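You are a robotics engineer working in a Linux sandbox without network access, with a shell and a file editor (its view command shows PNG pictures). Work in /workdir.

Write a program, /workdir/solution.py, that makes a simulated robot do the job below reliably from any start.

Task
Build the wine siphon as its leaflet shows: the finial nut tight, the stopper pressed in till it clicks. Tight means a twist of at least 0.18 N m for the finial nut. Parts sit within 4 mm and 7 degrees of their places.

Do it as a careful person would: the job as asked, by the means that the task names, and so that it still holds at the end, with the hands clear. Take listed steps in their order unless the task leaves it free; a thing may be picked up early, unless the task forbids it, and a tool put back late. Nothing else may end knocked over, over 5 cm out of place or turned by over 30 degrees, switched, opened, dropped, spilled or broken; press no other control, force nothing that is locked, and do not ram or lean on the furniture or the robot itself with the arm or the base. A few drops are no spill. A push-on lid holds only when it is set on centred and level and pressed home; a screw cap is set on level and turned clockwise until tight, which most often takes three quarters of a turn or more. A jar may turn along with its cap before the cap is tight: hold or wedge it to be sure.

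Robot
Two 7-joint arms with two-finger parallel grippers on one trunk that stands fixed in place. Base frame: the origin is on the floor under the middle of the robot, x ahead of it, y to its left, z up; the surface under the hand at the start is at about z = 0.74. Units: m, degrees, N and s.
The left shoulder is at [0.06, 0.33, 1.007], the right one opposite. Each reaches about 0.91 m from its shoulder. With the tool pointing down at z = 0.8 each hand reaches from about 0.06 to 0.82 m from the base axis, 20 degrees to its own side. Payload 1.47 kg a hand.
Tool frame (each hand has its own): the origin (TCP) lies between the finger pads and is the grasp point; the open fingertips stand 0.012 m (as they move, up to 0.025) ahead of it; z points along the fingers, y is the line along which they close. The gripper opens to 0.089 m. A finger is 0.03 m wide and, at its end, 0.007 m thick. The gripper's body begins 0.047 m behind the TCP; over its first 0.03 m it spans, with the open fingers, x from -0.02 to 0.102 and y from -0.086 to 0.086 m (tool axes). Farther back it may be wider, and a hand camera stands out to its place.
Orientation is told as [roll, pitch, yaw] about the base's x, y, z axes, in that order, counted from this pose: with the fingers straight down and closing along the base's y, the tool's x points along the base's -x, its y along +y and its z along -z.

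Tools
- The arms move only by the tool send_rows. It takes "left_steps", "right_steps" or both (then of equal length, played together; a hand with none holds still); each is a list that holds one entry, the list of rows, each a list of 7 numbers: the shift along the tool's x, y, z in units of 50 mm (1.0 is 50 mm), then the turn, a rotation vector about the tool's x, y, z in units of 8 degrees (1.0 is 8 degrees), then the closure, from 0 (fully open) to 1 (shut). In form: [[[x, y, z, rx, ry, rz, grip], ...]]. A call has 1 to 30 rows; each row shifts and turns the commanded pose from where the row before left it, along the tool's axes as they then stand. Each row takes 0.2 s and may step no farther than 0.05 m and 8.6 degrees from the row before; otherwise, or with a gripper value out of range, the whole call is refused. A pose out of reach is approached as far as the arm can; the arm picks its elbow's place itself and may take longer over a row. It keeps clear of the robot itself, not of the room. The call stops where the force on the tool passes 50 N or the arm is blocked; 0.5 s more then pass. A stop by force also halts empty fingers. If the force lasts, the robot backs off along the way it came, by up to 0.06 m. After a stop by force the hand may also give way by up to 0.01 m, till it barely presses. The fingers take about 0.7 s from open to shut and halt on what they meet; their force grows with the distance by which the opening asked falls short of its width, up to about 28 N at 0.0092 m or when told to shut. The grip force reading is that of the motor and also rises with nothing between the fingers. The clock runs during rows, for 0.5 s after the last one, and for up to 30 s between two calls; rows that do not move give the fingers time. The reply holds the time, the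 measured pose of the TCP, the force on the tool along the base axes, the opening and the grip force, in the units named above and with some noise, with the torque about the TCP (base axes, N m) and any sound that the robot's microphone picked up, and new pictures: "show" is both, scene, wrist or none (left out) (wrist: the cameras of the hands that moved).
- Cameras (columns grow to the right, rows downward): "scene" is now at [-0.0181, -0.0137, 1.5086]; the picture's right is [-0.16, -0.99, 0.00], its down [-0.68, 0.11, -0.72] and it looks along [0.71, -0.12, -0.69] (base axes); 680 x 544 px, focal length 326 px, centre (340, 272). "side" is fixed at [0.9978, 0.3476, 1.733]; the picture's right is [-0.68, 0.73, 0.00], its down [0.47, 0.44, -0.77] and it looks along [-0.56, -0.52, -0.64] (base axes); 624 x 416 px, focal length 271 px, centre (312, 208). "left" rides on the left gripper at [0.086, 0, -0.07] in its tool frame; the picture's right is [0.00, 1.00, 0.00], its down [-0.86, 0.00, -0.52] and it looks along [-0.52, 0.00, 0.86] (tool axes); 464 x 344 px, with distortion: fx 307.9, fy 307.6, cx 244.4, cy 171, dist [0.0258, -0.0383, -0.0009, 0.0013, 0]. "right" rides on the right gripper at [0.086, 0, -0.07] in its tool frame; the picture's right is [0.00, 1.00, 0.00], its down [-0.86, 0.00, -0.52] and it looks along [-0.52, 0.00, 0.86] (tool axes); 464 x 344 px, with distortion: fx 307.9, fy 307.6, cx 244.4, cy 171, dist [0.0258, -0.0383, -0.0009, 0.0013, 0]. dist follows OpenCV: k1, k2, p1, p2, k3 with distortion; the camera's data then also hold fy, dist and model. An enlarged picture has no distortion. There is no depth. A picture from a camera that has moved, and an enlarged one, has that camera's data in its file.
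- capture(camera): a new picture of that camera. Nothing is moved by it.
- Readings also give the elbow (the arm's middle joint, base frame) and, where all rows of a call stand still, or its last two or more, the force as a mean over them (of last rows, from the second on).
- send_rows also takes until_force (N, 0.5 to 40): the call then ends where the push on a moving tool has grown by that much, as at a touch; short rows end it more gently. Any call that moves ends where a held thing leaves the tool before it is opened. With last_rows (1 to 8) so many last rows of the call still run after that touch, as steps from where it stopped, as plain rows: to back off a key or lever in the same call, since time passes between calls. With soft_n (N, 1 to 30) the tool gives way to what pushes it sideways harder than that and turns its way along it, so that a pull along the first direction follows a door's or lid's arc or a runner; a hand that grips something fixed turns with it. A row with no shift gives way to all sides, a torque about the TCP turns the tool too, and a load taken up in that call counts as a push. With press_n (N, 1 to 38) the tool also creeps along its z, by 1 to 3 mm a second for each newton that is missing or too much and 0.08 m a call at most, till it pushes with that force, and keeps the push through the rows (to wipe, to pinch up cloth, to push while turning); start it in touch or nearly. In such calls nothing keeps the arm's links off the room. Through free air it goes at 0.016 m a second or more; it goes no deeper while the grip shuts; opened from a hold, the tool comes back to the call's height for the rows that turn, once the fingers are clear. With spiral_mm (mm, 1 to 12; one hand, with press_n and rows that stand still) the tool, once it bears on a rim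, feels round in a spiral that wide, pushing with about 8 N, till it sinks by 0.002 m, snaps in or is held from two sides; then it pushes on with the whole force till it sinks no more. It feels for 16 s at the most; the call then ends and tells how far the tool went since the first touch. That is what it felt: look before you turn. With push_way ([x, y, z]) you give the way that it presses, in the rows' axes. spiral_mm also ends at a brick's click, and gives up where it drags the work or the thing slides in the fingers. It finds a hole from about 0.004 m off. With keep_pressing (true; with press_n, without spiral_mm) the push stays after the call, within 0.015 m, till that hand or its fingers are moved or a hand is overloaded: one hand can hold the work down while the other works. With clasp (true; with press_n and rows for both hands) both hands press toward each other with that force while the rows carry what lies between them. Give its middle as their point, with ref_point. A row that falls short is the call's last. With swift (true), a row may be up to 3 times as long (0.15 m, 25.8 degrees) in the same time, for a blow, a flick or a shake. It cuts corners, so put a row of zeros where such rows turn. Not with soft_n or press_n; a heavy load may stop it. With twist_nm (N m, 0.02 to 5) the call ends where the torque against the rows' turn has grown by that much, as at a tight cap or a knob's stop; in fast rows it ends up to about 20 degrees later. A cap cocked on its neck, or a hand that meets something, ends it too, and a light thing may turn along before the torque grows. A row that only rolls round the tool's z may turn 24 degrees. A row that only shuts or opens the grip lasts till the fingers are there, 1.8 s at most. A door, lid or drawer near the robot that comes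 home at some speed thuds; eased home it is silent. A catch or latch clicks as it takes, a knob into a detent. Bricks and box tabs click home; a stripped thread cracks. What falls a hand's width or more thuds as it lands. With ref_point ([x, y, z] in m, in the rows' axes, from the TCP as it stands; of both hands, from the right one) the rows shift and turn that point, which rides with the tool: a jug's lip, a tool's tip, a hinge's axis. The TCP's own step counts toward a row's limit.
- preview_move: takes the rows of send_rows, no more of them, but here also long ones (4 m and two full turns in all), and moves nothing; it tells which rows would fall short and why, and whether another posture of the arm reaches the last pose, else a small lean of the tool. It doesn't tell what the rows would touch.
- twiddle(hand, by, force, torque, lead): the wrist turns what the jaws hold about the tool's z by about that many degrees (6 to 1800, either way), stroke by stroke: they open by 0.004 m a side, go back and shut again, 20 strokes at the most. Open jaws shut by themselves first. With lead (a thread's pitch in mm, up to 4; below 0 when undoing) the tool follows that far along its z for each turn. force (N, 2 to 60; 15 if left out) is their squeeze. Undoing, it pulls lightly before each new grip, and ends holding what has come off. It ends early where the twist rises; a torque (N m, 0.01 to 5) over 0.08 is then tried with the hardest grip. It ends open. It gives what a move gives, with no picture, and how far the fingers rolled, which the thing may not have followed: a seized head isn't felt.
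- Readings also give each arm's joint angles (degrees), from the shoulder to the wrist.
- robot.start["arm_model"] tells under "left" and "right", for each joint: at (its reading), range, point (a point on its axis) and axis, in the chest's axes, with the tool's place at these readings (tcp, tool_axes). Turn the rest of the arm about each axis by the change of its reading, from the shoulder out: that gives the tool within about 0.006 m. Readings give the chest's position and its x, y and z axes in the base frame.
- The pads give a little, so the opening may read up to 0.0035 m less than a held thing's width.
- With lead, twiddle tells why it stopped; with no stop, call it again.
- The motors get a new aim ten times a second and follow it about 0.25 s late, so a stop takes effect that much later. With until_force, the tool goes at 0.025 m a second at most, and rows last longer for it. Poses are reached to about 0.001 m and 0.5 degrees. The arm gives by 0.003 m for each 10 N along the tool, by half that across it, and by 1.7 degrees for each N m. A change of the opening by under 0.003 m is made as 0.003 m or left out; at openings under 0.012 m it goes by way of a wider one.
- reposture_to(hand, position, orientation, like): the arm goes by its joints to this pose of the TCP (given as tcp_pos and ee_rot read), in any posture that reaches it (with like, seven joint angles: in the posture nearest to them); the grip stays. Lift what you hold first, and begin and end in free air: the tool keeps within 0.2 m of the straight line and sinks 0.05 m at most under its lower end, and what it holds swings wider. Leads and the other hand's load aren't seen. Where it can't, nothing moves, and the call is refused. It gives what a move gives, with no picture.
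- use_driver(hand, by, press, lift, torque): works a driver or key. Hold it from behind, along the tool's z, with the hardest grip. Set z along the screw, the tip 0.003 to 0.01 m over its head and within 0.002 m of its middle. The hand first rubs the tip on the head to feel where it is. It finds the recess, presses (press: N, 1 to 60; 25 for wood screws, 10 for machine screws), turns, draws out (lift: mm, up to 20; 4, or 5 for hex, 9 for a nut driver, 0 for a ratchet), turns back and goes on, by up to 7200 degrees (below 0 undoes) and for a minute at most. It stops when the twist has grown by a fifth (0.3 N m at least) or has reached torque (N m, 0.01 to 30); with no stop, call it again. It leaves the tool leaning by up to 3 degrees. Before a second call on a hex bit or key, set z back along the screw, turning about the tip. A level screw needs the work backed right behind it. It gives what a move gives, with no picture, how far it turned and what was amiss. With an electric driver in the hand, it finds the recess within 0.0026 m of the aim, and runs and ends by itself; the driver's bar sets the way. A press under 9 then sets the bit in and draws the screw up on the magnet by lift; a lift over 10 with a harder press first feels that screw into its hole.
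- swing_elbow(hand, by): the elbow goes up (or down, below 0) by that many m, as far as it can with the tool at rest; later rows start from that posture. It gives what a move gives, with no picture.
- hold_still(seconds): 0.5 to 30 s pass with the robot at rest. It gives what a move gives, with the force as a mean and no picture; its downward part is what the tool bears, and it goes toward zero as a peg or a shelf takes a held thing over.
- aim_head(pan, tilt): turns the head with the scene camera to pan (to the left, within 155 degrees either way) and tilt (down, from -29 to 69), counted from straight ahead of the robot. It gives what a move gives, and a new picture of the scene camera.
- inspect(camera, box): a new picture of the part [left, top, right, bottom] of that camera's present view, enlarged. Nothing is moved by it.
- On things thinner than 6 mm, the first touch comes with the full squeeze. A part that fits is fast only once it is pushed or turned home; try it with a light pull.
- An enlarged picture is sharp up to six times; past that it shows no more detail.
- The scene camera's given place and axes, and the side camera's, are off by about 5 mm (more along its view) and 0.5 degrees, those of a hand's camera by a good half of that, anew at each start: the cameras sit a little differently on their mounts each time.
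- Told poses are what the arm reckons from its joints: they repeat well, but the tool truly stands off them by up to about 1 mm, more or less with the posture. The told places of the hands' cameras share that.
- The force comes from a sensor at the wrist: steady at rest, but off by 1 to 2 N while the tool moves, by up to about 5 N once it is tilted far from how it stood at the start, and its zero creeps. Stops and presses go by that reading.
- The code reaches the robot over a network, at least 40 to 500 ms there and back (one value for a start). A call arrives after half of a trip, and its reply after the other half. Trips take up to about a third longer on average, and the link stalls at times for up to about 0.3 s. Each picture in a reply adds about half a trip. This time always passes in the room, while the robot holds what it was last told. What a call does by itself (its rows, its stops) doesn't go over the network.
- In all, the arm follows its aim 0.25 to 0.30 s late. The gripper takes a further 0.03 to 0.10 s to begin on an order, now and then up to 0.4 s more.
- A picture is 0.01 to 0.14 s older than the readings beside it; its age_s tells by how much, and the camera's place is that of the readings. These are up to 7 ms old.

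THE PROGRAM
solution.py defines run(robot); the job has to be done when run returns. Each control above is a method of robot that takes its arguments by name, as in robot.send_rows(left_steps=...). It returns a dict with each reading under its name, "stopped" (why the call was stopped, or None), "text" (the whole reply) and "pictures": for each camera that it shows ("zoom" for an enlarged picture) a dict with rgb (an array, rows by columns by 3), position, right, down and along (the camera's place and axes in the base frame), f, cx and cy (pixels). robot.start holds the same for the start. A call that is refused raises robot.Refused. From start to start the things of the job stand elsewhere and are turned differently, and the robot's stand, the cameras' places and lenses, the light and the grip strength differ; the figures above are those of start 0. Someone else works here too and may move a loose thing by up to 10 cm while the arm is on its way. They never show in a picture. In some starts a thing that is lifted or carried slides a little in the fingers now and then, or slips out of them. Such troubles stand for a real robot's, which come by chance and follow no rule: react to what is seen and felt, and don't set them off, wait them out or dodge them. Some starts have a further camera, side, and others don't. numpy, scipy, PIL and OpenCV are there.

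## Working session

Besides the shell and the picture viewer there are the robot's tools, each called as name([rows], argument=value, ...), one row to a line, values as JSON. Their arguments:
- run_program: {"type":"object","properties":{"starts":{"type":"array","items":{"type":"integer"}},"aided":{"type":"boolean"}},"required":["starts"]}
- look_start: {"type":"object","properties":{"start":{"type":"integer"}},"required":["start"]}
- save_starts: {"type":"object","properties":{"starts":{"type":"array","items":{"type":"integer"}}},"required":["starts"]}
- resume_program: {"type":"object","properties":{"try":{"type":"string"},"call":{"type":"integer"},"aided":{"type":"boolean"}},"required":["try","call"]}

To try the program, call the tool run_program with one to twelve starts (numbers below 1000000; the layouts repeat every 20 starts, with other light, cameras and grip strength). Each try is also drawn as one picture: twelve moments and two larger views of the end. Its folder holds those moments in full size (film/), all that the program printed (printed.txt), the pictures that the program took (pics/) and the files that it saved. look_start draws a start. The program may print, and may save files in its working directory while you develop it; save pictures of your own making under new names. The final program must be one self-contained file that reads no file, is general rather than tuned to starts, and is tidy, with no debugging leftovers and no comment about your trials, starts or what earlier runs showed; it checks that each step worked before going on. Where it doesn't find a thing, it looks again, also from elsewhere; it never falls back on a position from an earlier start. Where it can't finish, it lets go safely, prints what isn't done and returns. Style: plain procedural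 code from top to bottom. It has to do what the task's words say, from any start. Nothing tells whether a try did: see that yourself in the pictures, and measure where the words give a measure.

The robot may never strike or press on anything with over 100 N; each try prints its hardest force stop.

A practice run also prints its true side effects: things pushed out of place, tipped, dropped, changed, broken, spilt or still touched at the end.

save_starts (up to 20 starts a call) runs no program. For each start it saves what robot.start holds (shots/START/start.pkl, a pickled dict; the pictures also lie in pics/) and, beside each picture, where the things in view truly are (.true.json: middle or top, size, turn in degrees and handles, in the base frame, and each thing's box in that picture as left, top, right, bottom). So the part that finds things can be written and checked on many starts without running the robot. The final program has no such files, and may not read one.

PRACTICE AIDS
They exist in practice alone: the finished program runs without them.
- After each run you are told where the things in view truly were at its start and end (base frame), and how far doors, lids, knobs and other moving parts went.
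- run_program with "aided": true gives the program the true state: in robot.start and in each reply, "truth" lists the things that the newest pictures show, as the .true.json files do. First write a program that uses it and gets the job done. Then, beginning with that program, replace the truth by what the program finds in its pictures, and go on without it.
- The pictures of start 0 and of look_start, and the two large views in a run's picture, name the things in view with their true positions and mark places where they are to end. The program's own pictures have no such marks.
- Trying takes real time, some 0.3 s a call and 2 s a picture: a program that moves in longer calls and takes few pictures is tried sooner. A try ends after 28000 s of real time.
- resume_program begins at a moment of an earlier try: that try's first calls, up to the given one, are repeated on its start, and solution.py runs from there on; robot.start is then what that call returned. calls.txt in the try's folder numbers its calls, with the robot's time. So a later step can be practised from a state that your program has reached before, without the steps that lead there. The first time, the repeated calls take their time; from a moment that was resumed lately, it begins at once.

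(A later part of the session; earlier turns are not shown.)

```bash
cd /workdir/dev && cat src/20_vision.py
```

```text
# ---------------------------------------------------------------- measuring in pictures

def softened(rgb):
    return cv2.GaussianBlur(np.sqrt(rgb.astype(np.float32) + 8) * 16, (0, 0), 0.9)


def edge_field(image):
    """For each pixel the doubled direction across an edge, at length 1 on a clear one."""
    gx, gy = (cv2.Sobel(image, cv2.CV_32F, *order, scale=1 / 8) for order in ((1, 0), (0, 1)))
    field = np.dstack([(gx * gx - gy * gy).sum(axis=2), 2 * (gx * gy).sum(axis=2)])
    return field / (cv2.dilate(np.linalg.norm(field, axis=2), np.ones((5, 5))) + 12)[..., None]


def view_of(picture, hand, tool, gap):
    camera = pose(picture['position'], np.column_stack([picture['right'], picture['down'], picture['along']]))
    image = softened(picture['rgb'])
    return dict(camera=camera @ ARMS[hand]['mount'], f=picture['f'], image=image, field=edge_field(image),
                centre=np.array([picture['cx'], picture['cy']]) - 0.5, rgb=picture['rgb'], hand=hand, tool=tool,
                fingers=carry(tool, finger_mesh(gap)[1]))


def project(view, points):
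    inside = (np.asarray(points) - view['camera'][:3, 3]) @ view['camera'][:3, :3]
    return inside[..., :2] / np.maximum(inside[..., 2:], 1e-3) * view['f'] + view['centre']


def in_frame(view, pixels):
    return np.all((pixels > 4) & (pixels < np.array(view['rgb'].shape[1::-1]) - 5), axis=-1)


def read_off(image, pixels):
    return cv2.remap(image, pixels.astype(np.float32), None, cv2.INTER_LINEAR)


def hidden(points, faces, eye):
    a, b, c = (faces[:, k] - eye for k in range(3))
    normals = np.cross(b - a, c - a)
    depths = (normals * a).sum(axis=1)
    front = depths < -1e-14
    a, b, c, rays = a[front], b[front], c[front], points - eye
    inside = (rays @ np.cross(a, b).T <= 0) & (rays @ np.cross(b, c).T <= 0) & (rays @ np.cross(c, a).T <= 0)
    return (inside & (depths[front] > rays @ normals[front].T * 0.995)).any(axis=1)


def outline_points(mesh, eye, spacing, others, creases=True):
    """Points on the edges of a mesh that show from eye, and the edges' directions, with the mesh on their right."""
    edges, faces = mesh
    towards = eye - (edges[:, 0] + edges[:, 1]) / 2
    first, second = ((towards * edges[:, k]).sum(axis=1) > 0 for k in (2, 3))
    sharp = creases & ((edges[:, 2] * edges[:, 3]).sum(axis=1) < 0.8)
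    edges = np.where(first[:, None, None], edges[:, :2], edges[:, 1::-1])[(first != second) | (sharp & first & second)]
    lengths = np.linalg.norm(edges[:, 1] - edges[:, 0], axis=1)
    ends = np.cumsum(lengths)
    spacing = max(spacing, ends[-1] / 600)
    wanted = np.arange(spacing / 2, ends[-1], spacing)
    which = np.searchsorted(ends, wanted)
    directions = (edges[which, 1] - edges[which, 0]) / lengths[which, None]
    points = edges[which, 1] - directions * (ends[which] - wanted)[:, None]
    shown = ~hidden(points, np.concatenate([faces, *others]), eye)
    return points[shown], directions[shown]


def expected_edges(view, mesh, frame, others, creases):
    """Where a mesh's edges fall in a view, their normals, and how they shift as the frame moves or grows."""
    eye = view['camera'][:3, 3]
    spacing = 3 * np.linalg.norm(frame[:3, 3] - eye) / view['f']
    points, directions = outline_points(mesh, eye, spacing, [*others, view['fingers']], creases)
    kept = in_frame(view, project(view, points))
    points, directions = points[kept], directions[kept]
    pixels = project(view, points)
    normals = (project(view, points + 1e-4 * directions) - pixels) @ [[0, 1], [-1, 0]]
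    normals /= np.linalg.norm(normals, axis=1, keepdims=True) + 1e-12
    motions = [axis / 1000 for axis in frame[:3, :3].T]
    motions += [np.cross(axis, points - frame[:3, 3]) * math.radians(1) for axis in frame[:3, :3].T]
    motions += [(points - frame[:3, 3]) / 100]
    shifts = np.stack([(project(view, points + 0.01 * m) - pixels) * 100 for m in motions])
    return pixels, normals, shifts


def doubled(normals):
    return np.stack([normals[:, 0] ** 2 - normals[:, 1] ** 2, 2 * normals[:, 0] * normals[:, 1]], axis=1)


def best_offset(sights, spread):
    """A coarse search within the spread for the offset that lays most edges on edges."""
    parents = np.zeros((1, 6))
    for blur, scale, count in ((2.5, 1, 1200), (1.3, 0.22, 800), (1.0, 0.07, 300)):
        trials = parents[RANDOM.integers(len(parents), size=count)] + RANDOM.normal(size=(count, 6)) * scale
        trials[:len(parents)] = parents
        score, used = 0, 0
        for view, (pixels, normals, shifts) in sights:
            some = slice(None, None, 1 + len(pixels) // 120)
            moved = pixels[some] + np.tensordot(trials * spread, shifts[:6, some], 1)
            field = cv2.GaussianBlur(view['field'], (0, 0), blur) * (0.6 + 0.6 * blur)
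            score = score + (read_off(field, moved) * doubled(normals[some])).sum(axis=(1, 2))
            used += len(pixels[some])
        score = score / used - 0.004 * (trials ** 2 * (spread > 0)).sum(axis=1)
        parents = trials[np.argsort(-score)[:12]]
    return parents[0] * spread


def edge_misses(view, pixels, normals, reach):
    """How far along each normal the nearest clear edge lies, how strong it is, and how much it brightens."""
    steps = np.arange(-reach - 2, reach + 2.1, 0.5)
    line = pixels[:, None] + steps[:, None] * normals[:, None]
    aside = (normals @ [[0, 1], [-1, 0]])[:, None]
    profile = sum(read_off(view['image'], line + k * aside) for k in (-1.5, 0, 1.5)) / 3
    slope = np.linalg.norm(profile[:, 4:] - profile[:, :-4], axis=2) / 2
    before, here, after = slope[:, :-2], slope[:, 1:-1], slope[:, 2:]
    merit = np.sqrt(here) * np.exp(-(steps[3:-3] / reach) ** 2) * ((here >= before) & (here > after))
    at = np.arange(len(pixels)), merit.argmax(axis=1)
    between = 0.25 * (before[at] - after[at]) / np.minimum(before[at] - 2 * here[at] + after[at], -1e-6)
    behind, ahead = (profile[at[0], at[1] + k].sum(axis=1) for k in (0, 6))
    return (steps[3:-3][at[1]] + np.clip(between, -0.5, 0.5), here[at] * (merit[at] > 0),
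            (ahead - behind) / (ahead + behind + 1))


def fit(views, mesh, guess, spread, others=(), frame=None, creases=True, size=0.015):
    """The pose near guess at which the mesh's edges lie on those in the views, and the share that do.

    spread is how far it may be off: three shifts (mm) and three turns (degrees) in the frame's axes.
    The mesh's size may be off by the share size, and bright areas may bleed into dark ones.
    """
    spread = np.array([*spread, size * 100], float)
    frame = pose(guess[:3, 3]) if frame is None else frame
    offset, where, share = np.zeros(7), guess, 0.0
    for reach in (None, 3.5, 2.5, 2):
        middle = pose(carry(frame, offset[:3] / 1000), frame[:3, :3])
        there = placed(mesh, where)
        there[0][:, :2] += (there[0][:, :2] - middle[:3, 3]) * offset[6] / 100
        there[1][:] += (there[1] - middle[:3, 3]) * offset[6] / 100
        sights = [(view, expected_edges(view, there, middle, others, creases)) for view in views]
        sights = [sight for sight in sights if len(sight[1][0]) >= 12]
        if not sights:
            return guess, 0.0
        if reach is None:
            offset[:6] = best_offset(sights, spread[:6])
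        else:
            rows, misses, weights, clear = [], [], [], []
            for view, (pixels, normals, shifts) in sights:
                miss, strength, rise = edge_misses(view, pixels, normals, reach)
                rows.append(np.column_stack([(shifts * normals).sum(axis=2).T * spread, 0.5 * rise]))
                misses.append(miss + 0.7 * rise)
                weights.append(strength ** 2 / (strength ** 2 + 16) * min(1, 60 / len(miss)))
                agrees = read_off(view['field'], (pixels + miss[:, None] * normals)[None])[0] * doubled(normals)
                clear.append(np.clip(agrees.sum(axis=1) * 2, 0, 1))
            rows, misses, weights = np.vstack(rows), np.concatenate(misses), np.concatenate(weights)
            step, pull = np.zeros(8), np.r_[offset / np.maximum(spread, 1e-9), 0]
            for _ in range(6):
                trust = 2 * weights / (1 + ((misses - rows @ step) / (0.3 * reach)) ** 2)
                step = np.linalg.solve(rows.T * trust @ rows + np.eye(8), rows.T @ (trust * misses) - pull)
            share = float(np.mean(np.concatenate(clear) * np.exp(-((misses - rows @ step) / 1.6) ** 2)))
            offset = offset + step[:7] * spread
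        where = frame @ pose(offset[:3] / 1000, turn(*offset[3:6])) @ np.linalg.inv(frame) @ guess
    return where, share


def shift_camera(hand, views, by):
    ARMS[hand]['mount'] = ARMS[hand]['mount'] @ by
    for view in views:
        view['camera'] = view['camera'] @ by


def calibrate(hand, views):
    """Corrects the told place of a hand's camera by where its open fingers show in the views."""
    seen = [dict(view, camera=np.linalg.inv(view['tool']) @ view['camera'], fingers=np.zeros((0, 3, 3)))
            for view in views]
    camera = seen[0]['camera']
    fits = [fit(seen, finger_mesh(WIDEST, False), pose(camera[:3, 2] * depth), (2.5, 2.5, 4, 0.15, 0.15, 0.15),
                frame=camera, creases=False, size=0) for depth in (-0.006, 0, 0.006)]
    found, share = max(fits, key=lambda result: result[1])
    if share > 0.45:
        shift_camera(hand, views, np.linalg.inv(camera) @ np.linalg.inv(found) @ camera)
    note('mount', hand, round(share, 2), (ARMS[hand]['mount'][:3, 3] * 1000).round(1))
```

```bash
cd /workdir/dev && cat src/25_find.py
```

```text
# ---------------------------------------------------------------- finding things on the table

CELL = 0.002
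GRID = (432, 720)
CORNER = np.array([0.1, -0.8])
CELLS = np.stack(np.meshgrid(*map(np.arange, GRID), indexing='ij'), axis=2) * CELL + CORNER
SHADE = np.array([0.042, -0.056])   # how the wood's tint changes in a shadow


def disc(radius):
    return cv2.getStructuringElement(cv2.MORPH_ELLIPSE, (2 * radius + 1, 2 * radius + 1))


def grown(mask, radius):
    return cv2.dilate(mask.astype(np.uint8), disc(radius)) > 0


def painted(shape, triangles):
    mask = np.zeros(shape, np.uint8)
    for triangle in np.clip(triangles, -3000, 3000).round().astype(np.int32):
        cv2.fillConvexPoly(mask, triangle, 1)
    return mask


def footprint(mesh):
    """The cells under a mesh, its holes included."""
    mask = painted(GRID, ((mesh[1][..., :2] - CORNER) / CELL)[..., ::-1])
    outlines, _ = cv2.findContours(mask, cv2.RETR_EXTERNAL, cv2.CHAIN_APPROX_SIMPLE)
    return cv2.drawContours(mask, outlines, -1, 1, -1) > 0


def from_above(view, level, left_out=()):
    """The view laid flat on a level over the table, and the cells that it shows past what is left out."""
    eye, height = view['camera'][:3, 3], TABLE + level
    lens = np.array([[view['f'], 0, view['centre'][0]], [0, view['f'], view['centre'][1]], [0, 0, 1]])
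    warp = lens @ view['camera'][:3, :3].T @ np.column_stack([[0, CELL, 0], [CELL, 0, 0], [*CORNER, height] - eye])
    covered = painted(view['rgb'].shape[:2], project(view, np.concatenate([view['fingers'], *left_out])))
    clear = cv2.erode(255 - 255 * covered, disc(5), borderValue=0)
    smooth = cv2.GaussianBlur(view['image'], (0, 0), max(0.3, 0.4 * CELL * view['f'] / (eye[2] - height) - 0.5))
    image, shown = (cv2.warpPerspective(layer, warp, GRID[::-1], flags=cv2.INTER_LINEAR | cv2.WARP_INVERSE_MAP)
                    for layer in (smooth, clear))
    near = np.hypot(*(CELLS - eye[:2]).T).T < 1.7 * (eye[2] - height)
    return np.maximum(image, 1), (shown > 250) & near


def edge_map(views, level):
    total, count = np.zeros((*GRID, 2), np.float32), np.full(GRID, 0.5, np.float32)
    for view in views:
        image, shown = from_above(view, level)
        total += edge_field(image) * shown[..., None]
        count += shown
    return cv2.GaussianBlur(total / count[..., None], (0, 0), 0.7)


def tint(image):
    return np.log(image[..., ::2] / image[..., 1:2])


def wood_tint(views):
    """The tint of the table's top, as it shows around the foot."""
    plate = footprint(placed(SHAPES['foot'], PLACES['foot']))
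    around = grown(plate, 25) & ~grown(plate, 10)
    flat = [from_above(view, 0) for view in views]
    return np.median(np.concatenate([tint(image[shown & around]) for image, shown in flat]), axis=0)


def bare_wood(views):
    """The cells where some view shows the table's top: smooth, wide and of its tint, in light or in shade."""
    bare = np.zeros(GRID, bool)
    for view in views:
        image, shown = from_above(view, 0)
        slope = sum((cv2.Sobel(image, cv2.CV_32F, *order, scale=1 / 8) ** 2).sum(axis=2) for order in ((1, 0), (0, 1)))
        calm, tints, wood = shown & (slope < 90), tint(cv2.blur(image, (3, 3))), STATE['wood']
        for _ in range(3):
            alike = calm & (np.linalg.norm(tints - wood, axis=2) < 0.05)
            wood = np.median(tints[alike], axis=0) if alike.any() else wood
        shade = np.clip((tints - wood) @ SHADE / (SHADE @ SHADE), 0, 1)[..., None]
        alike = calm & (np.linalg.norm(tints - wood - shade * SHADE, axis=2) < 0.05)
        alike = cv2.morphologyEx(alike.astype(np.uint8), cv2.MORPH_OPEN, disc(1))
        _, labels, stats, _ = cv2.connectedComponentsWithStats(alike, connectivity=4)
        bare |= (labels > 0) & (stats[labels, cv2.CC_STAT_AREA] > 500)
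    return bare


def proposals(views, mesh, period, region, bare=None):
    """Likely poses of a mesh that stands on the table: its outline shows, with bare wood around it."""
    points, directions = outline_points(mesh, np.array([0.001, 0.002, 5]), CELL / 2, [])
    flat = abs(directions[:, 2]) < 0.5
    level = np.median(points[flat, 2])
    kept = flat & (abs(points[:, 2] - level) < 0.0055)
    layers = [(edge_map(views, level).view(np.complex64)[..., 0], points[kept] @ [1, 1j, 0],
               (directions[kept] @ [1, 1j, 0]) ** 2 / kept.sum(), 2)]
    if bare is not None:
        under = footprint(placed(mesh, pose([0.5, 0, 0])))
        around = grown(under, 12) & ~grown(under, 6)
        weights = 0.2 * around / around.sum() - 0.2 * under / under.sum()
        layers.append((bare.astype(np.float32), CELLS[weights != 0] @ [1, 1j] - 0.5, weights[weights != 0], 0))
    spectra = [fft.fft2(layer[0]) for layer in layers]
    best, best_yaw = np.full(GRID, -1, np.float32), np.zeros(GRID)
    for yaw in np.arange(0, math.radians(period or 1), 0.006 / abs(points[:, :2]).max()):
        product = 0
        for spectrum, (_, places, weights, spin) in zip(spectra, layers):
            template = np.zeros(GRID, np.complex64)
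            at = np.round(places * np.exp(1j * yaw) / -CELL)
            np.add.at(template, (at.real.astype(int), at.imag.astype(int)), weights * np.exp(1j * spin * yaw))
            product = product + spectrum * fft.fft2(template)
        score = fft.ifft2(product).real
        best_yaw[score > best] = math.degrees(yaw)
        best = np.maximum(best, score)
    best[~region] = -1
    found = []
    for _ in range(3):
        cell = np.unravel_index(best.argmax(), GRID)
        found.append((pose([*CELLS[cell], TABLE], turn(z=best_yaw[cell])), best[cell]))
        cv2.circle(best, (int(cell[1]), int(cell[0])), 10, -1, -1)
    return found


def best_views(views, mesh, count=4):
    """The views that show most of the mesh from nearest."""
    points = mesh[0][:, 0]
    merits = []
    for view in views:
        eye = view['camera'][:3, 3]
        shown = (in_frame(view, project(view, points)) & ~hidden(points, view['fingers'], eye)).mean()
        merits.append((shown > 0.4) * shown ** 2 / np.linalg.norm(points.mean(axis=0) - eye))
    return [views[k] for k in np.argsort(merits)[::-1][:count] if merits[k] > 0]


def colour_miss(views, name, mesh):
    """How far the colour inside the mesh's outline lies outside of what the part shows."""
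    if name not in TINTS:
        return 0
    misses = []
    for view in views:
        inside, fingers = (painted(view['rgb'].shape[:2], project(view, faces)) for faces in (mesh[1], view['fingers']))
        if (inside > fingers).any():
            shade = np.median(tint(view['image'][inside > fingers]), axis=0) - STATE['wood']
            misses.append(np.linalg.norm(shade - TINTS[name][:2]) - TINTS[name][2])
    return max(0, min(misses, default=0))


def scenery(*without):
    return [placed(SHAPES[name], where) for name, where in PLACES.items() if name not in without]


def with_riders(name):
    """The shape of a thing together with the parts that it carries."""
    return joined(SHAPES[name], *(placed(SHAPES[part], np.linalg.inv(PLACES[name]) @ PLACES[part])
                                  for part in RIDERS.get(name, ())))


def record(name, where):
    for part in RIDERS.get(name, ()):
        PLACES[part] = where @ np.linalg.inv(PLACES[name]) @ PLACES[part]
    PLACES[name] = where


def unlist(name):
    for riders in RIDERS.values():
        riders[:] = [part for part in riders if part != name]


def find(name, views, bare, region=True, least=0.3):
    """Searches the views for a thing on the table, in each way that it can rest, and records its place."""
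    others = scenery(name, *RIDERS.get(name, ()))
    region = np.broadcast_to(region, GRID) & ~grown(sum(map(footprint, others), np.zeros(GRID)), 2)
    results = []
    for rest in [pose(), *[resting(name, turn(y=90))] * (name == 'nut')]:
        shape = placed(with_riders(name), rest)
        period = PERIODS.get(name, 0) if abs(rest[2, 2]) > 0.9 else 360
        for guess, score in proposals(views, shape, period, region, bare):
            for flip in range(0, max(period, 1), 180):
                start = guess @ pose(axes=turn(z=flip))
                near = best_views(views, placed(shape, start))
                spread = (3, 3, 0, 0, 0, (period > 0) * 0.3 / abs(shape[1][..., :2]).max())
                where, share = fit(near, shape, start, spread, [mesh[1] for mesh in others])
                share -= 2 * colour_miss(near, name, placed(shape, where))
                results.append((share + score, share, where @ rest))
    _, share, where = max(results, key=lambda result: result[0])
    note('find', name, [np.round(r[:2], 2).tolist() for r in sorted(results, key=lambda r: -r[0])[:3]], where[:3, 3].round(4))
    if share > least:
        record(name, where)
        unlist(name)
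    return share > least


def calibrate_depth(hand, views):
    """Slides a hand's camera along its axis until the things that it shows stand on the table."""
    views, slides = [view for view in views if view['hand'] == hand], []
    for name in ('foot', 'holder', 'cork', 'arm', 'leaf', 'dish'):
        others = [mesh[1] for mesh in scenery(name)]
        for view in best_views(views, placed(SHAPES[name], PLACES[name])):
            where, share = fit([view], SHAPES[name], PLACES[name], (4, 4, 5, 0.3, 0.3, 1), others, size=0)
            slides += [(TABLE - where[2, 3]) / view['camera'][2, 2]] * (share > 0.5) * (2 if name == 'foot' else 1)
    shift_camera(hand, views, pose([0, 0, np.median([0, *slides])]))
    note('depth', hand, (np.sort(slides) * 1000).round(1))


# ---------------------------------------------------------------- finding a part that has fallen

VOXEL = 0.004
TILE = 64       # the width in voxels of the patch that is searched at a time
TILES = list(itertools.product((0.4, 0.62, 0.8), np.arange(-0.66, 0.7, 0.22)))


def middle_of(name):
    return (SHAPES[name][1].min(axis=(0, 1)) + SHAPES[name][1].max(axis=(0, 1))) / 2


def centre_of(name, where):
    return carry(where, middle_of(name))


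def resting(name, axes):
    """The pose of a part that is turned so, with its middle over the origin and its lowest point at height 0."""
    return pose([*(axes @ -middle_of(name))[:2], -(SHAPES[name][1] @ axes[2]).min()], axes)


def attitudes(name):
    """Ways in which a part may lie, so close together that its outline changes little from one to the next."""
    step = min(15, math.degrees(0.022 / np.ptp(SHAPES[name][1], axis=(0, 1)).max()))
    if name in DROOPS:
        slants = [turn(), *(turn(z=way) @ turn(y=14) @ turn(z=-way) for way in range(0, 360, 60))]
        return [turn(z=yaw) @ slant for yaw in np.arange(0, 360, step) for slant in slants]
    tilts = [*RESTS[name], *np.arange(step, min(max(RESTS[name]) + 31, 170), step)]
    return [turn(z=yaw) @ turn(y=tilt) for tilt in tilts
            for yaw in np.arange(0, 360, step / max(math.sin(math.radians(tilt)), 0.01))]


def tilt_of(where):
    return angle_between(where[:3, 2], [0, 0, 1])


def novel(view, name):
    """The view without the edges of known things, and with the way towards more of a part's colour on each edge."""
    signal = np.log(view['image']) @ np.float32(COLOURS[name])
    contrast = np.dstack([cv2.Sobel(signal, cv2.CV_32F, *order, scale=1 / 8) for order in ((1, 0), (0, 1))])
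    contrast /= (cv2.dilate(np.linalg.norm(contrast, axis=2), np.ones((5, 5))) + 0.08)[..., None]
    unknown = 1 - grown(painted(signal.shape, project(view, view['fingers'])), 2).astype(np.uint8)
    for mesh in scenery(name):
        for pixel in project(view, outline_points(mesh, view['camera'][:3, 3], 0.002, [])[0]).clip(-9, 9999):
            cv2.circle(unknown, pixel.round().astype(int).tolist(), 2, 0, -1)
    return dict(view, field=view['field'] * unknown[..., None], contrast=contrast * unknown[..., None])


def silhouette(view, mesh, spacing, others=()):
    """Points on the silhouette of a mesh, and weights that read off the contrast and the edge field there."""
    points, directions = outline_points(mesh, view['camera'][:3, 3], spacing, others, creases=False)
    inward = (project(view, points + 1e-4 * directions) - project(view, points)) @ [1j, -1]
    weights = np.column_stack([inward, 0.5 * inward ** 2 / (abs(inward) + 1e-9)]).conj() / (abs(inward).sum() + 1e-9)
    return points, weights.astype(np.complex64)


def evidence(view, blur):
    return cv2.GaussianBlur(np.dstack([view['contrast'], view['field']]), (0, 0), blur) * max(blur, 1)


def fallen_proposals(name, views, place):
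    """Likely poses of a part around a place, on the table or on what stands there, with their scores."""
    reach = math.ceil(np.linalg.norm(SHAPES[name][1] - middle_of(name), axis=2).max() / VOXEL) + 1
    steps = (np.arange(TILE + 2 * reach) - TILE // 2 - reach) * VOXEL
    ground = np.stack(np.meshgrid(steps, steps, indexing='ij'), axis=2) + place
    spots = ground[reach:-reach, reach:-reach]
    support = cv2.dilate(known_heights(name), disc(reach))[cells_under(spots.reshape(-1, 2))].reshape(TILE, TILE)
    levels = np.arange(0, support.max() + 0.005, 2 * VOXEL)
    prior = -0.03 * (levels > 0)[:, None, None] - (levels[:, None, None] > support + 0.005)
    volumes = []
    for view in views:
        fields = evidence(view, 2.5) / len(views)
        volume = np.stack([read_off(fields, project(view, np.dstack([ground, np.full(ground.shape[:2], height)])))
                           for height in TABLE + VOXEL * np.arange(2 * len(levels) + 2 * reach)])
        volume = np.moveaxis(volume.view(np.complex64), 3, 0).copy()
        volumes.append(sliding_window_view(volume, (2, 2 * len(levels), TILE, TILE))[0, ..., ::2, :, :])
    found = []
    for axes in attitudes(name):
        where, score = pose([*place, TABLE]) @ resting(name, axes), prior
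        mesh = placed(SHAPES[name], where)
        for view, volume in zip(views, volumes):
            points, weights = silhouette(view, mesh, reach * VOXEL / 6)
            x, y, z = (np.round((points - [*place, TABLE]) / VOXEL).astype(int) + [reach, reach, 0]).T
            score = score + np.tensordot(weights, volume[z, x, y], 2).real
        level, *cell = np.unravel_index(score.argmax(), score.shape)
        found.append((score.max(), pose([*(spots[tuple(cell)] - place), levels[level]]) @ where))
    return found


def fit_fallen(name, views, where, spreads):
    """Measures a part near a pose. Gives how well it shows there, and its pose."""
    near, others = best_views(views, placed(SHAPES[name], where)), [mesh[1] for mesh in scenery(name)]
    for spread in spreads:
        where, merit = fit(near, SHAPES[name], where, spread, others, pose(centre_of(name, where)), size=0.007)
    for view in near:
        points, weights = silhouette(view, placed(SHAPES[name], where), 0.002, others)
        if len(points):
            fields = read_off(evidence(view, 0.5), project(view, points)[None]).view(np.complex64)
            merit += (fields * weights).real.sum() / len(near)
    return merit, where


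def find_fallen(name, views, places, guesses=()):
    """Searches the views for a part at the guessed poses and, however it lies, near the places. Records its pose."""
    views, heights, proposed = [novel(view, name) for view in views], cv2.erode(known_heights(name), disc(1)), []
    for place in places:
        near = best_views(views, placed(SHAPES[name], pose([*place, TABLE])), 3)
        proposed += fallen_proposals(name, near, place) if near else []
    proposed = [where for _, where in sorted(proposed, key=lambda proposal: -proposal[0])]
    stable = [where for where in proposed if round(tilt_of(where)) in RESTS[name]]
    results = [(merit + 0.25, where) for guess in guesses
               for merit, where in [fit_fallen(name, views, guess, [(1.5, 1.5, 0.5, 1, 1, 3)])]]
    for starts, bonus, spreads in ((stable[:8], 0.15, [(3, 3, 1.5, 0.3, 0.3, 6), (1, 1, 1, 0.3, 0.3, 2)]),
                                   (proposed[:16], 0, [(3, 3, 4, 6, 6, 6), (1, 1, 2, 3, 3, 3)])):
        for merit, where in (fit_fallen(name, views, start, spreads) for start in starts):
            under, _ = outline_points(placed(SHAPES[name], where), where[:3, 3] - [0.001, 0.002, 5], 0.002, [])
            buried = np.clip(TABLE + heights[cells_under(under)] - under[:, 2] - 0.002, 0, 0.008).mean()
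            over = carry(where, SHAPES[name][1])[..., 2].min() - TABLE
            results.append((merit + bonus - 300 * buried, pose([0, 0, -over * (over < 0.002)]) @ where))
    merit, where = max(results, key=lambda result: result[0], default=(0, None))
    note('fallen', name, [(round(float(r[0]), 2), centre_of(name, r[1]).round(3).tolist(), round(tilt_of(r[1]))) for r in sorted(results, key=lambda r: -r[0])[:2]], [round(float(r[0]), 2) for r in results[:len(guesses)]])
    if merit > 0.75:
        PLACES[name] = where
        unlist(name)
    return merit > 0.75


# ---------------------------------------------------------------- what stands in the way

def chart(views):
    """Adds views to the map of the table: where it is free, and how high the things are that are no parts.

    Deep things are taken to rise like standing leaflets.
    """
    known = np.concatenate([mesh[1] for mesh in scenery()])
    layers = [bare_wood(views), sum(map(footprint, scenery())) > 0]
    layers += [np.any([from_above(view, 0, left_out)[1] for view in views], axis=0) for left_out in ((), [known])]
    bare, under, shown, past = STATE['seen'] = STATE.get('seen', False) | np.array(layers)
    front = np.median(bare.argmax(axis=0)[bare.any(axis=0)]).astype(int)
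    left = GRID[1] - np.median(bare[front:front + 150, ::-1].argmax(axis=1)).astype(int)
    foreign = (~grown(bare, 1) & (past | ~shown) & ~grown(under, 4)).astype(np.uint8)
    foreign[:front], foreign[:, left:] = 0, 0
    foreign = cv2.morphologyEx(foreign, cv2.MORPH_OPEN, disc(4))
    foreign = cv2.morphologyEx(foreign, cv2.MORPH_CLOSE, np.ones((1, 41)))
    wide = cv2.morphologyEx(foreign, cv2.MORPH_OPEN, np.ones((1, 91)))
    foreign |= np.maximum.accumulate(wide, axis=0)
    depth = np.zeros(GRID, np.float32)
    for row in range(1, GRID[0]):
        depth[row] = (depth[row - 1] + CELL) * foreign[row]
    STATE['foreign'] = np.clip(2.7 * depth, 0.055, 0.28) * foreign
    STATE['free'] = grown(bare | under, 5) & (foreign == 0)


def known_heights(*without):
    heights = np.zeros(GRID, np.float32)
    faces = np.concatenate([mesh[1] for mesh in scenery(*without)])
    faces = faces[np.cross(faces[:, 1] - faces[:, 0], faces[:, 2] - faces[:, 0])[:, 2] > 0]
    for face in faces[np.argsort(faces[..., 2].max(axis=1))]:
        corners = ((face[:, :2] - CORNER) / CELL)[:, ::-1].round().astype(np.int32)
        cv2.fillConvexPoly(heights, corners, face[:, 2].max() - TABLE)
    return heights


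def height_map(*without):
    """How high things stand over the table: with a narrow, a middling and a wide margin around them."""
    heights = np.maximum(known_heights(*without), STATE['foreign'])
    return [cv2.dilate(heights, disc(radius)) for radius in (1, 4, 10)]


def cells_under(points):
    return tuple(np.clip(((points[:, :2] - CORNER) / CELL).round().astype(int), 0, np.array(GRID) - 1).T)


def clearance(heights, points):
    return float((points[:, 2] - TABLE - heights[cells_under(points)]).min())


def box_points(spacing, *limits):
    """Points on the faces of a box, and of its mirror image across the gap. Given in mm, kept in m."""
    axes = [np.linspace(low, high, math.ceil((high - low) / spacing) + 1) for low, high in limits]
    points = np.stack(np.meshgrid(*axes), axis=3).reshape(-1, 3)
    points = points[((points == points.min(axis=0)) | (points == points.max(axis=0))).any(axis=1)]
    return np.vstack([points, points * [1, -1, 1]]) / 1000


def hand_points(gap):
    """The fingers and the rest of the hand, as points in the tool's frame."""
    tip, inside = finger_reach(gap) * 1000, gap * 500
    fingers = [box_points(5, (-15.5, 15.5), (inside, inside + 7), (tip - 40, tip)),
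               box_points(5, (-8, 8), (inside + 7, inside + 14), (-40, tip - 10))]
    body = [box_points(9, (-13, 13), (inside, inside + 42), (-65, tip - 48)),
            box_points(12, (-24, 34), (0, 54), (-110, -47)), box_points(12, (34, 110), (0, 20), (-100, -56)),
            box_points(14, (-58, 40), (0, 45), (-160, -84)), box_points(18, (-50, 50), (0, 50), (-290, -160))]
    return np.vstack(fingers), np.vstack(body)
```

```bash
cd /workdir/dev && cat src/30_motion.py src/40_plan.py
```

```text
# ---------------------------------------------------------------- moving the arms

def call(control, **arguments):
    try:
        STATE['reply'] = getattr(STATE['robot'], control)(**arguments)
    except STATE['robot'].Refused as refusal:
        raise Trouble(f'{control} was refused: {refusal}') from None
    STATE['heard'] += str(STATE['reply'].get('heard') or '')
    return STATE['reply']


def reading(hand, name):
    return np.array(STATE['reply'][f'{hand}_{name}'])


def measured_pose(hand):
    axes = Rotation.from_euler('xyz', reading(hand, 'ee_rot'), degrees=True).as_matrix()
    return pose(reading(hand, 'tcp_pos'), axes @ np.diag([-1.0, 1.0, -1.0]))


def shoulder(hand):
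    return np.array([0.06, 0.33 * SIDE[hand], 1.007])


def bearing(hand, place):
    return heading(np.asarray(place)[:3] - shoulder(hand))


def stance_of(tool, near_yaw):
    """The stance nearest to a tool pose, with its yaw counted on from near_yaw."""
    yaw = near_yaw + wrap(heading(tool[:3, 1]) - 90 - near_yaw)
    pitch = math.degrees(math.atan2(tool[:3, 2] @ turn(z=yaw)[:, 0], -tool[2, 2]))
    return np.array([*tool[:3, 3], yaw, pitch])


def adopt_measured(hand):
    """Goes on from where the hand is. The last joint tells how far its yaw is wound."""
    tool = measured_pose(hand)
    wound = SIDE[hand] * (reading(hand, 'joint angles')[6] + 160)
    ARMS[hand]['aim'], ARMS[hand]['stance'] = tool, stance_of(tool, bearing(hand, tool[:3, 3]) + wound)


def rows_through(start, stances, closure):
    rows = []
    for stance in stances:
        goal = tool_pose(stance)
        step = np.linalg.inv(start) @ goal
        spin = Rotation.from_matrix(step[:3, :3]).as_rotvec(degrees=True)
        rows.append([*(step[:3, 3] / 0.05).tolist(), *(spin / 8).tolist(), closure])
        start = goal
    return rows


def along_way(way, marks, wanted):
    return np.stack([np.interp(wanted, marks, column) for column in way.T], axis=1)


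def follow(hand, way, pace=0.03, **options):
    """Leads the hand through the stances, pace metres a row. Tells why it stopped, if it did."""
    arm = ARMS[hand]
    way = np.vstack([arm['stance'], way])
    legs = np.diff(way, axis=0)
    lengths = np.maximum(np.linalg.norm(legs[:, :3], axis=1) / pace, np.linalg.norm(legs[:, 3:], axis=1) / 7.5)
    marks = np.concatenate([[0], np.cumsum(lengths + 1e-6)])
    bounds = np.linspace(0, marks[-1], math.ceil(marks[-1] / 26) + 1)
    for begin, end in zip(bounds, bounds[1:]):
        count = math.ceil(end - begin) + 2
        speeds = np.minimum(1, np.minimum(np.arange(1, count + 1), np.arange(count, 0, -1)) / 2.5)
        stances = along_way(way, marks, begin + np.cumsum(speeds) / speeds.sum() * (end - begin))
        rows = rows_through(arm['aim'], [*stances, stances[-1], stances[-1]], arm['closure'])
        stopped = call('send_rows', **{hand + '_steps': [rows]}, **options)['stopped']
        if stopped:
            passed = along_way(way, marks, np.linspace(begin, end, 2000))
            nearest = passed[np.argmin(np.linalg.norm(passed[:, :3] - reading(hand, 'tcp_pos'), axis=1))]
            if "row's line" in stopped:
                arm['stance'], arm['aim'] = nearest, tool_pose(nearest)
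            else:
                adopt_measured(hand)
            return stopped
        arm['stance'], arm['aim'] = stances[-1], tool_pose(stances[-1])
    return None


def stance_error(hand, stance):
    return stance - stance_of(measured_pose(hand), stance[3])


def move(hand, way, pace=0.03):
    """A move through free air that has to arrive."""
    goal = np.atleast_2d(way)[-1]
    for _ in range(2):
        stopped = follow(hand, way, pace)
        if stopped:
            raise Trouble(f'the {hand} hand was stopped: {stopped}')
        error = stance_error(hand, goal)
        if np.linalg.norm(error[:3]) < 0.003 and np.linalg.norm(error[3:]) < 2:
            return
        call('hold_still', seconds=0.5)
        adopt_measured(hand)
        way = goal
    raise Trouble(f'the {hand} hand falls short of {np.round(goal, 3)}')


def set_grip(hand, gap):
    """Opens the fingers to gap, or shuts them with 0. Returns the opening that results."""
    ARMS[hand]['closure'] = float(np.clip(1 - gap / WIDEST, 0, 1))
    call('send_rows', **{hand + '_steps': [[[0, 0, 0, 0, 0, 0, ARMS[hand]['closure']]] * 2]})
    return float(reading(hand, 'finger_gap'))


# ---------------------------------------------------------------- planning

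FOREARM = np.array([(along, across, 0.17 * along - 0.06) for along in np.arange(-0.03, 0.28, 0.03)
                    for across in np.arange(-0.12, 0.13, 0.03) if abs(across) < 0.1 + 0.1 * along])


def wound_by(hand, stance):
    return SIDE[hand] * (stance[3] - bearing(hand, stance))


def strain(hand, stance):
    """0 for a stance well within the arm's range, 1 near its limit."""
    tool = tool_pose(stance)
    back = shoulder(hand) - carry(tool, [0, 0, -0.247])
    along = back @ tool[:3, 2]
    stretch = math.hypot(along, np.linalg.norm(back - along * tool[:3, 2]) - 0.076)
    across = max(-SIDE[hand] * stance[1], SIDE[hand] * back[1] - 0.33)
    return max(0, (stretch - 0.56) / 0.075, (0.25 - math.hypot(*back[:2])) / 0.08, (across - 0.12) / 0.09,
               (abs(wound_by(hand, stance) - 157) - 115) / 25)


def forearm_points(hand, tool):
    """Points under the wrist and under all ways that the forearm may take from there."""
    wrist = carry(tool, [0, 0, -0.247])
    back = shoulder(hand) - wrist
    inward = back - back @ tool[:3, 2] * tool[:3, 2]
    return carry(pose(wrist + 0.076 * inward / np.linalg.norm(inward), turn(z=heading(back))), FOREARM)


def room(hand, stance, maps, points):
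    """How far the hand could sink from a stance before its fingers, its body or the forearm came too near something."""
    tool = tool_pose(stance)
    return min(clearance(maps[0], carry(tool, points[0])), clearance(maps[1], carry(tool, points[1])) - 0.006,
               clearance(maps[2], forearm_points(hand, tool)))


def vantage(hand, stance, rise, tilts=(1,)):
    """A stance over the given one, as high and as nearly upright as the arm's range and the room allow."""
    maps, points = height_map(ARMS[hand]['holds']), hand_points(WIDEST * (1 - ARMS[hand]['closure']))
    for tilt, share in itertools.product(tilts, (1, 0.7, 0.4)):
        above = raised(stance, rise * share) * [1, 1, 1, 1, tilt]
        if strain(hand, above) <= 1 and room(hand, above, maps, points) > 0.005:
            break
    return above


def lacking(hand, stance, maps, points):
    """How far a stance has to be raised for the points and the forearm to pass well over everything."""
    tool = tool_pose(stance)
    return max(0, 0.02 - clearance(maps[2], np.vstack([carry(tool, points), forearm_points(hand, tool)])))


def route(hand, start, goal, maps, points):
    """Stances from start to goal that keep the points over everything and the arm in range, or None."""
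    def drawn_in(stance):
        reach = stance[:2] - shoulder(hand)[:2]
        return np.array([*(shoulder(hand)[:2] + reach * 0.45 / np.linalg.norm(reach)), *stance[2:]])

    limit = max(1, strain(hand, start), strain(hand, goal)) + 0.1
    for corners in ([start, goal], [start, drawn_in(start), drawn_in(goal), goal]):
        way = np.vstack([np.linspace(a, b, math.ceil(max(abs(b - a) / [0.012, 0.012, 0.03, 5, 4])) + 2)
                         for a, b in zip(corners, corners[1:])])
        way[:, 2] += [lacking(hand, stance, maps, points) for stance in way]
        way[:, 2] = np.minimum(np.maximum.accumulate(way[:, 2]), np.maximum.accumulate(way[::-1, 2])[::-1])
        if max(strain(hand, stance) for stance in way) <= limit:
            return np.vstack([way, goal])
    return None


def in_reach(hand, stances):
    """Asks the robot whether the hand can follow these stances from where it is."""
    way = np.vstack([ARMS[hand]['stance'], stances])
    marks = np.cumsum(np.r_[0, np.linalg.norm(np.diff(way, axis=0) / [1, 1, 1, 250, 100], axis=1) + 1e-6])
    stances = along_way(way, marks, np.linspace(0, marks[-1], 31)[1:])
    rows = rows_through(ARMS[hand]['aim'], stances, ARMS[hand]['closure'])
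    try:
        text = STATE['robot'].preview_move(**{hand + '_steps': [rows]})['text']
    except STATE['robot'].Refused:
        return True
    if 'fall short' in text: note('preview', text[text.index('fall short'):][:200])
    return 'fall short' not in text


def upright(where):
    return where[2, 2] > 0.7


def on_end(where):
    return abs(where[2, 2]) > 0.7


def leans(where, yaw):
    """How far a part's axis leans along a heading, and how far across it."""
    along, across, up = where[:3, 2] @ turn(z=yaw)
    return math.degrees(math.atan2(along, up)), math.degrees(math.asin(min(1, abs(across))))


def pad_spot(name, grip, *holds):
    """The point of the tool that meets the grip's point, with the pads' corners clear in each pose and pitch."""
    across, back = np.meshgrid(np.arange(-11, 11.1, 0.5), np.arange(0, 14, 0.25))
    merit = np.minimum(back, 0.35 * (15.5 - abs(across))) + 0.01 * back
    for where, pitch in holds:
        below, lean = grip.point[2] - grip.lowest, math.radians(pitch)
        if name not in DROOPS and not near_seat(name, where):
            below = carry(where, grip.point)[2] - TABLE - 0.0025
        merit[15.5 * abs(math.sin(lean)) - across * math.sin(lean) + back * math.cos(lean) > below * 1000] = -1
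    best = merit.argmax()
    spot = np.array([across.flat[best] / 1000, 0, finger_reach(grip.width) - back.flat[best] / 1000])
    return spot if merit.flat[best] > 1 else None


def stance_at(point, spot, yaw, pitch):
    """The stance that brings a spot of the tool to a point."""
    return np.array([*(point - tool_pose([0, 0, 0, yaw, pitch])[:3, :3] @ spot), yaw, pitch])


def fouls(name, grip, where, stance):
    """Tells whether some other piece of a part would meet the fingers or the gripper's body."""
    x, y, z = carry(np.linalg.inv(tool_pose(stance)) @ where, SHAPES[name][0][:, 0]).T
    between = (abs(x) < 0.015) & (z < finger_reach(grip.width) - 0.002)
    return z.min() < -0.044 or abs(y[between]).max(initial=0) > grip.width / 2 + 0.004


def load_points(name, held):
    """A held part as points in the tool's frame. The post may slide down as far as its stud."""
    corners = SHAPES[name][0][:, 0]
    return carry(held, np.vstack([corners, corners - [0, 0, 0.04 * (name == 'post')]]))


def facing(where):
    """The heading of a standing part's x axis, or of a lying part's bottom."""
    return heading(where[:3, 0] if on_end(where) else -where[:3, 2])


def top_over_pads(name, grip, stance):
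    lowest = carry(tool_pose(stance), hand_points(grip.width)[0])[:, 2].min()
    return carry(PLACES[name], SHAPES[name][1])[..., 2].max() - lowest


def seat_of(name):
    seat = SEATS[name]
    base = PLACES[seat.parent] if seat.parent in ('foot', *RIDERS['foot']) else seat_of(seat.parent)
    return pose(carry(base, seat.mouth) - [0, 0, seat.depth], turn(z=facing(PLACES['foot']) + SEAT_YAWS.get(name, 0)))


def near_seat(name, where):
    return np.linalg.norm(where[:3, 3] - seat_of(name)[:3, 3]) < 0.015


def slots_of(name):
    return [PLACES['holder'] @ IN_HOLDER[name]] if name in IN_HOLDER else []


def in_slot(name, where):
    return any(abs(slot - where)[:3, 3].max() < 0.005 and tilt_of(where) < 10 for slot in slots_of(name))


def depth_at(name, goal):
    """How deep a part goes in on its way to goal."""
    return SEATS[name].depth if near_seat(name, goal) else 0.052 * in_slot(name, goal)


def tip_stance(point, yaw, pitch):
    """The stance that sets the lowest part of the shut fingertips on a point."""
    return stance_at(point, [np.clip(pitch / 500, -0.014, 0.014), 0, finger_reach(0)], yaw, pitch)


def rate(hand, stance, maps, points, rise, stroke=0):
    """Winds a stance into the wrist's range and tells how awkward it is, with room to rise and to turn."""
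    stance[3] += SIDE[hand] * (wrap(wound_by(hand, stance) - 157) + 157 - wound_by(hand, stance))
    effort = max(strain(hand, stance - [0, 0, 0, stroke, 0]), strain(hand, raised(stance, rise)))
    if effort > 1.13 or room(hand, stance, maps, points) < 0:
        return math.inf, stance
    tight = clearance(maps[2], carry(tool_pose(stance), points[1])) < 0.015
    return effort ** 2 + 2 * (effort > 1) + 0.5 * tight + abs(wound_by(hand, stance) - 60) / 600, stance


def options(name, grip, where, goal, maps):
    """Plans to take a part where it is and to set it at goal, the best first."""
    points, screwing = hand_points(grip.opening), name == 'nut' and near_seat(name, goal)
    step = {'arm': 180, 'leaf': 90, 'post': 90}.get(name, 15) if on_end(where) else 180
    extras = [0] if screwing else [0, 11, -11, 22, -22, 33, -33, 44, -44]
    rise, plans, ends = depth_at(name, goal) + 0.03, [], {}
    for hand, offset, extra in itertools.product(SIDE, range(0, 360, step), extras):
        along, across = leans(where, facing(where) + offset)
        tipping = 4 * round(wrap(along - leans(goal, facing(goal) + offset)[0]) / 4)
        pitch = extra - tipping / (1 if screwing else 2)
        if across > (20 if name in PERIODS else 8) or max(abs(pitch), abs(pitch + tipping)) > 57:
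            continue
        spot = pad_spot(name, grip, (where, pitch), (goal, pitch + tipping))
        if spot is None:
            continue
        grasp = stance_at(carry(where, grip.point), spot, facing(where) + offset, pitch)
        first, grasp = rate(hand, grasp, maps, points, 0.07)
        if first == math.inf or fouls(name, grip, where, grasp):
            continue
        first += abs(pitch) / 30 + across / 20
        first += sum(0.3 + 0.3 * (abs(yaw - grasp[3]) < 40) for tried, yaw in STATE['failed'] if tried == hand)
        for spin in range(0, 360, PERIODS.get(name, 15) if upright(goal) else 360):
            key = hand, (offset + spin) % 360, pitch + tipping, *spot
            if key not in ends:
                release = stance_at(carry(goal, grip.point), spot, facing(goal) + offset + spin, pitch + tipping)
                ends[key] = rate(hand, release, maps, points, rise, 100 * screwing)
            second, release = ends[key]
            if second < math.inf:
                plans.append(Plan(first + second + abs(release[3] - grasp[3]) / 600, hand, grip, spot, grasp, release))
    return sorted(plans, key=lambda plan: plan.cost)
```

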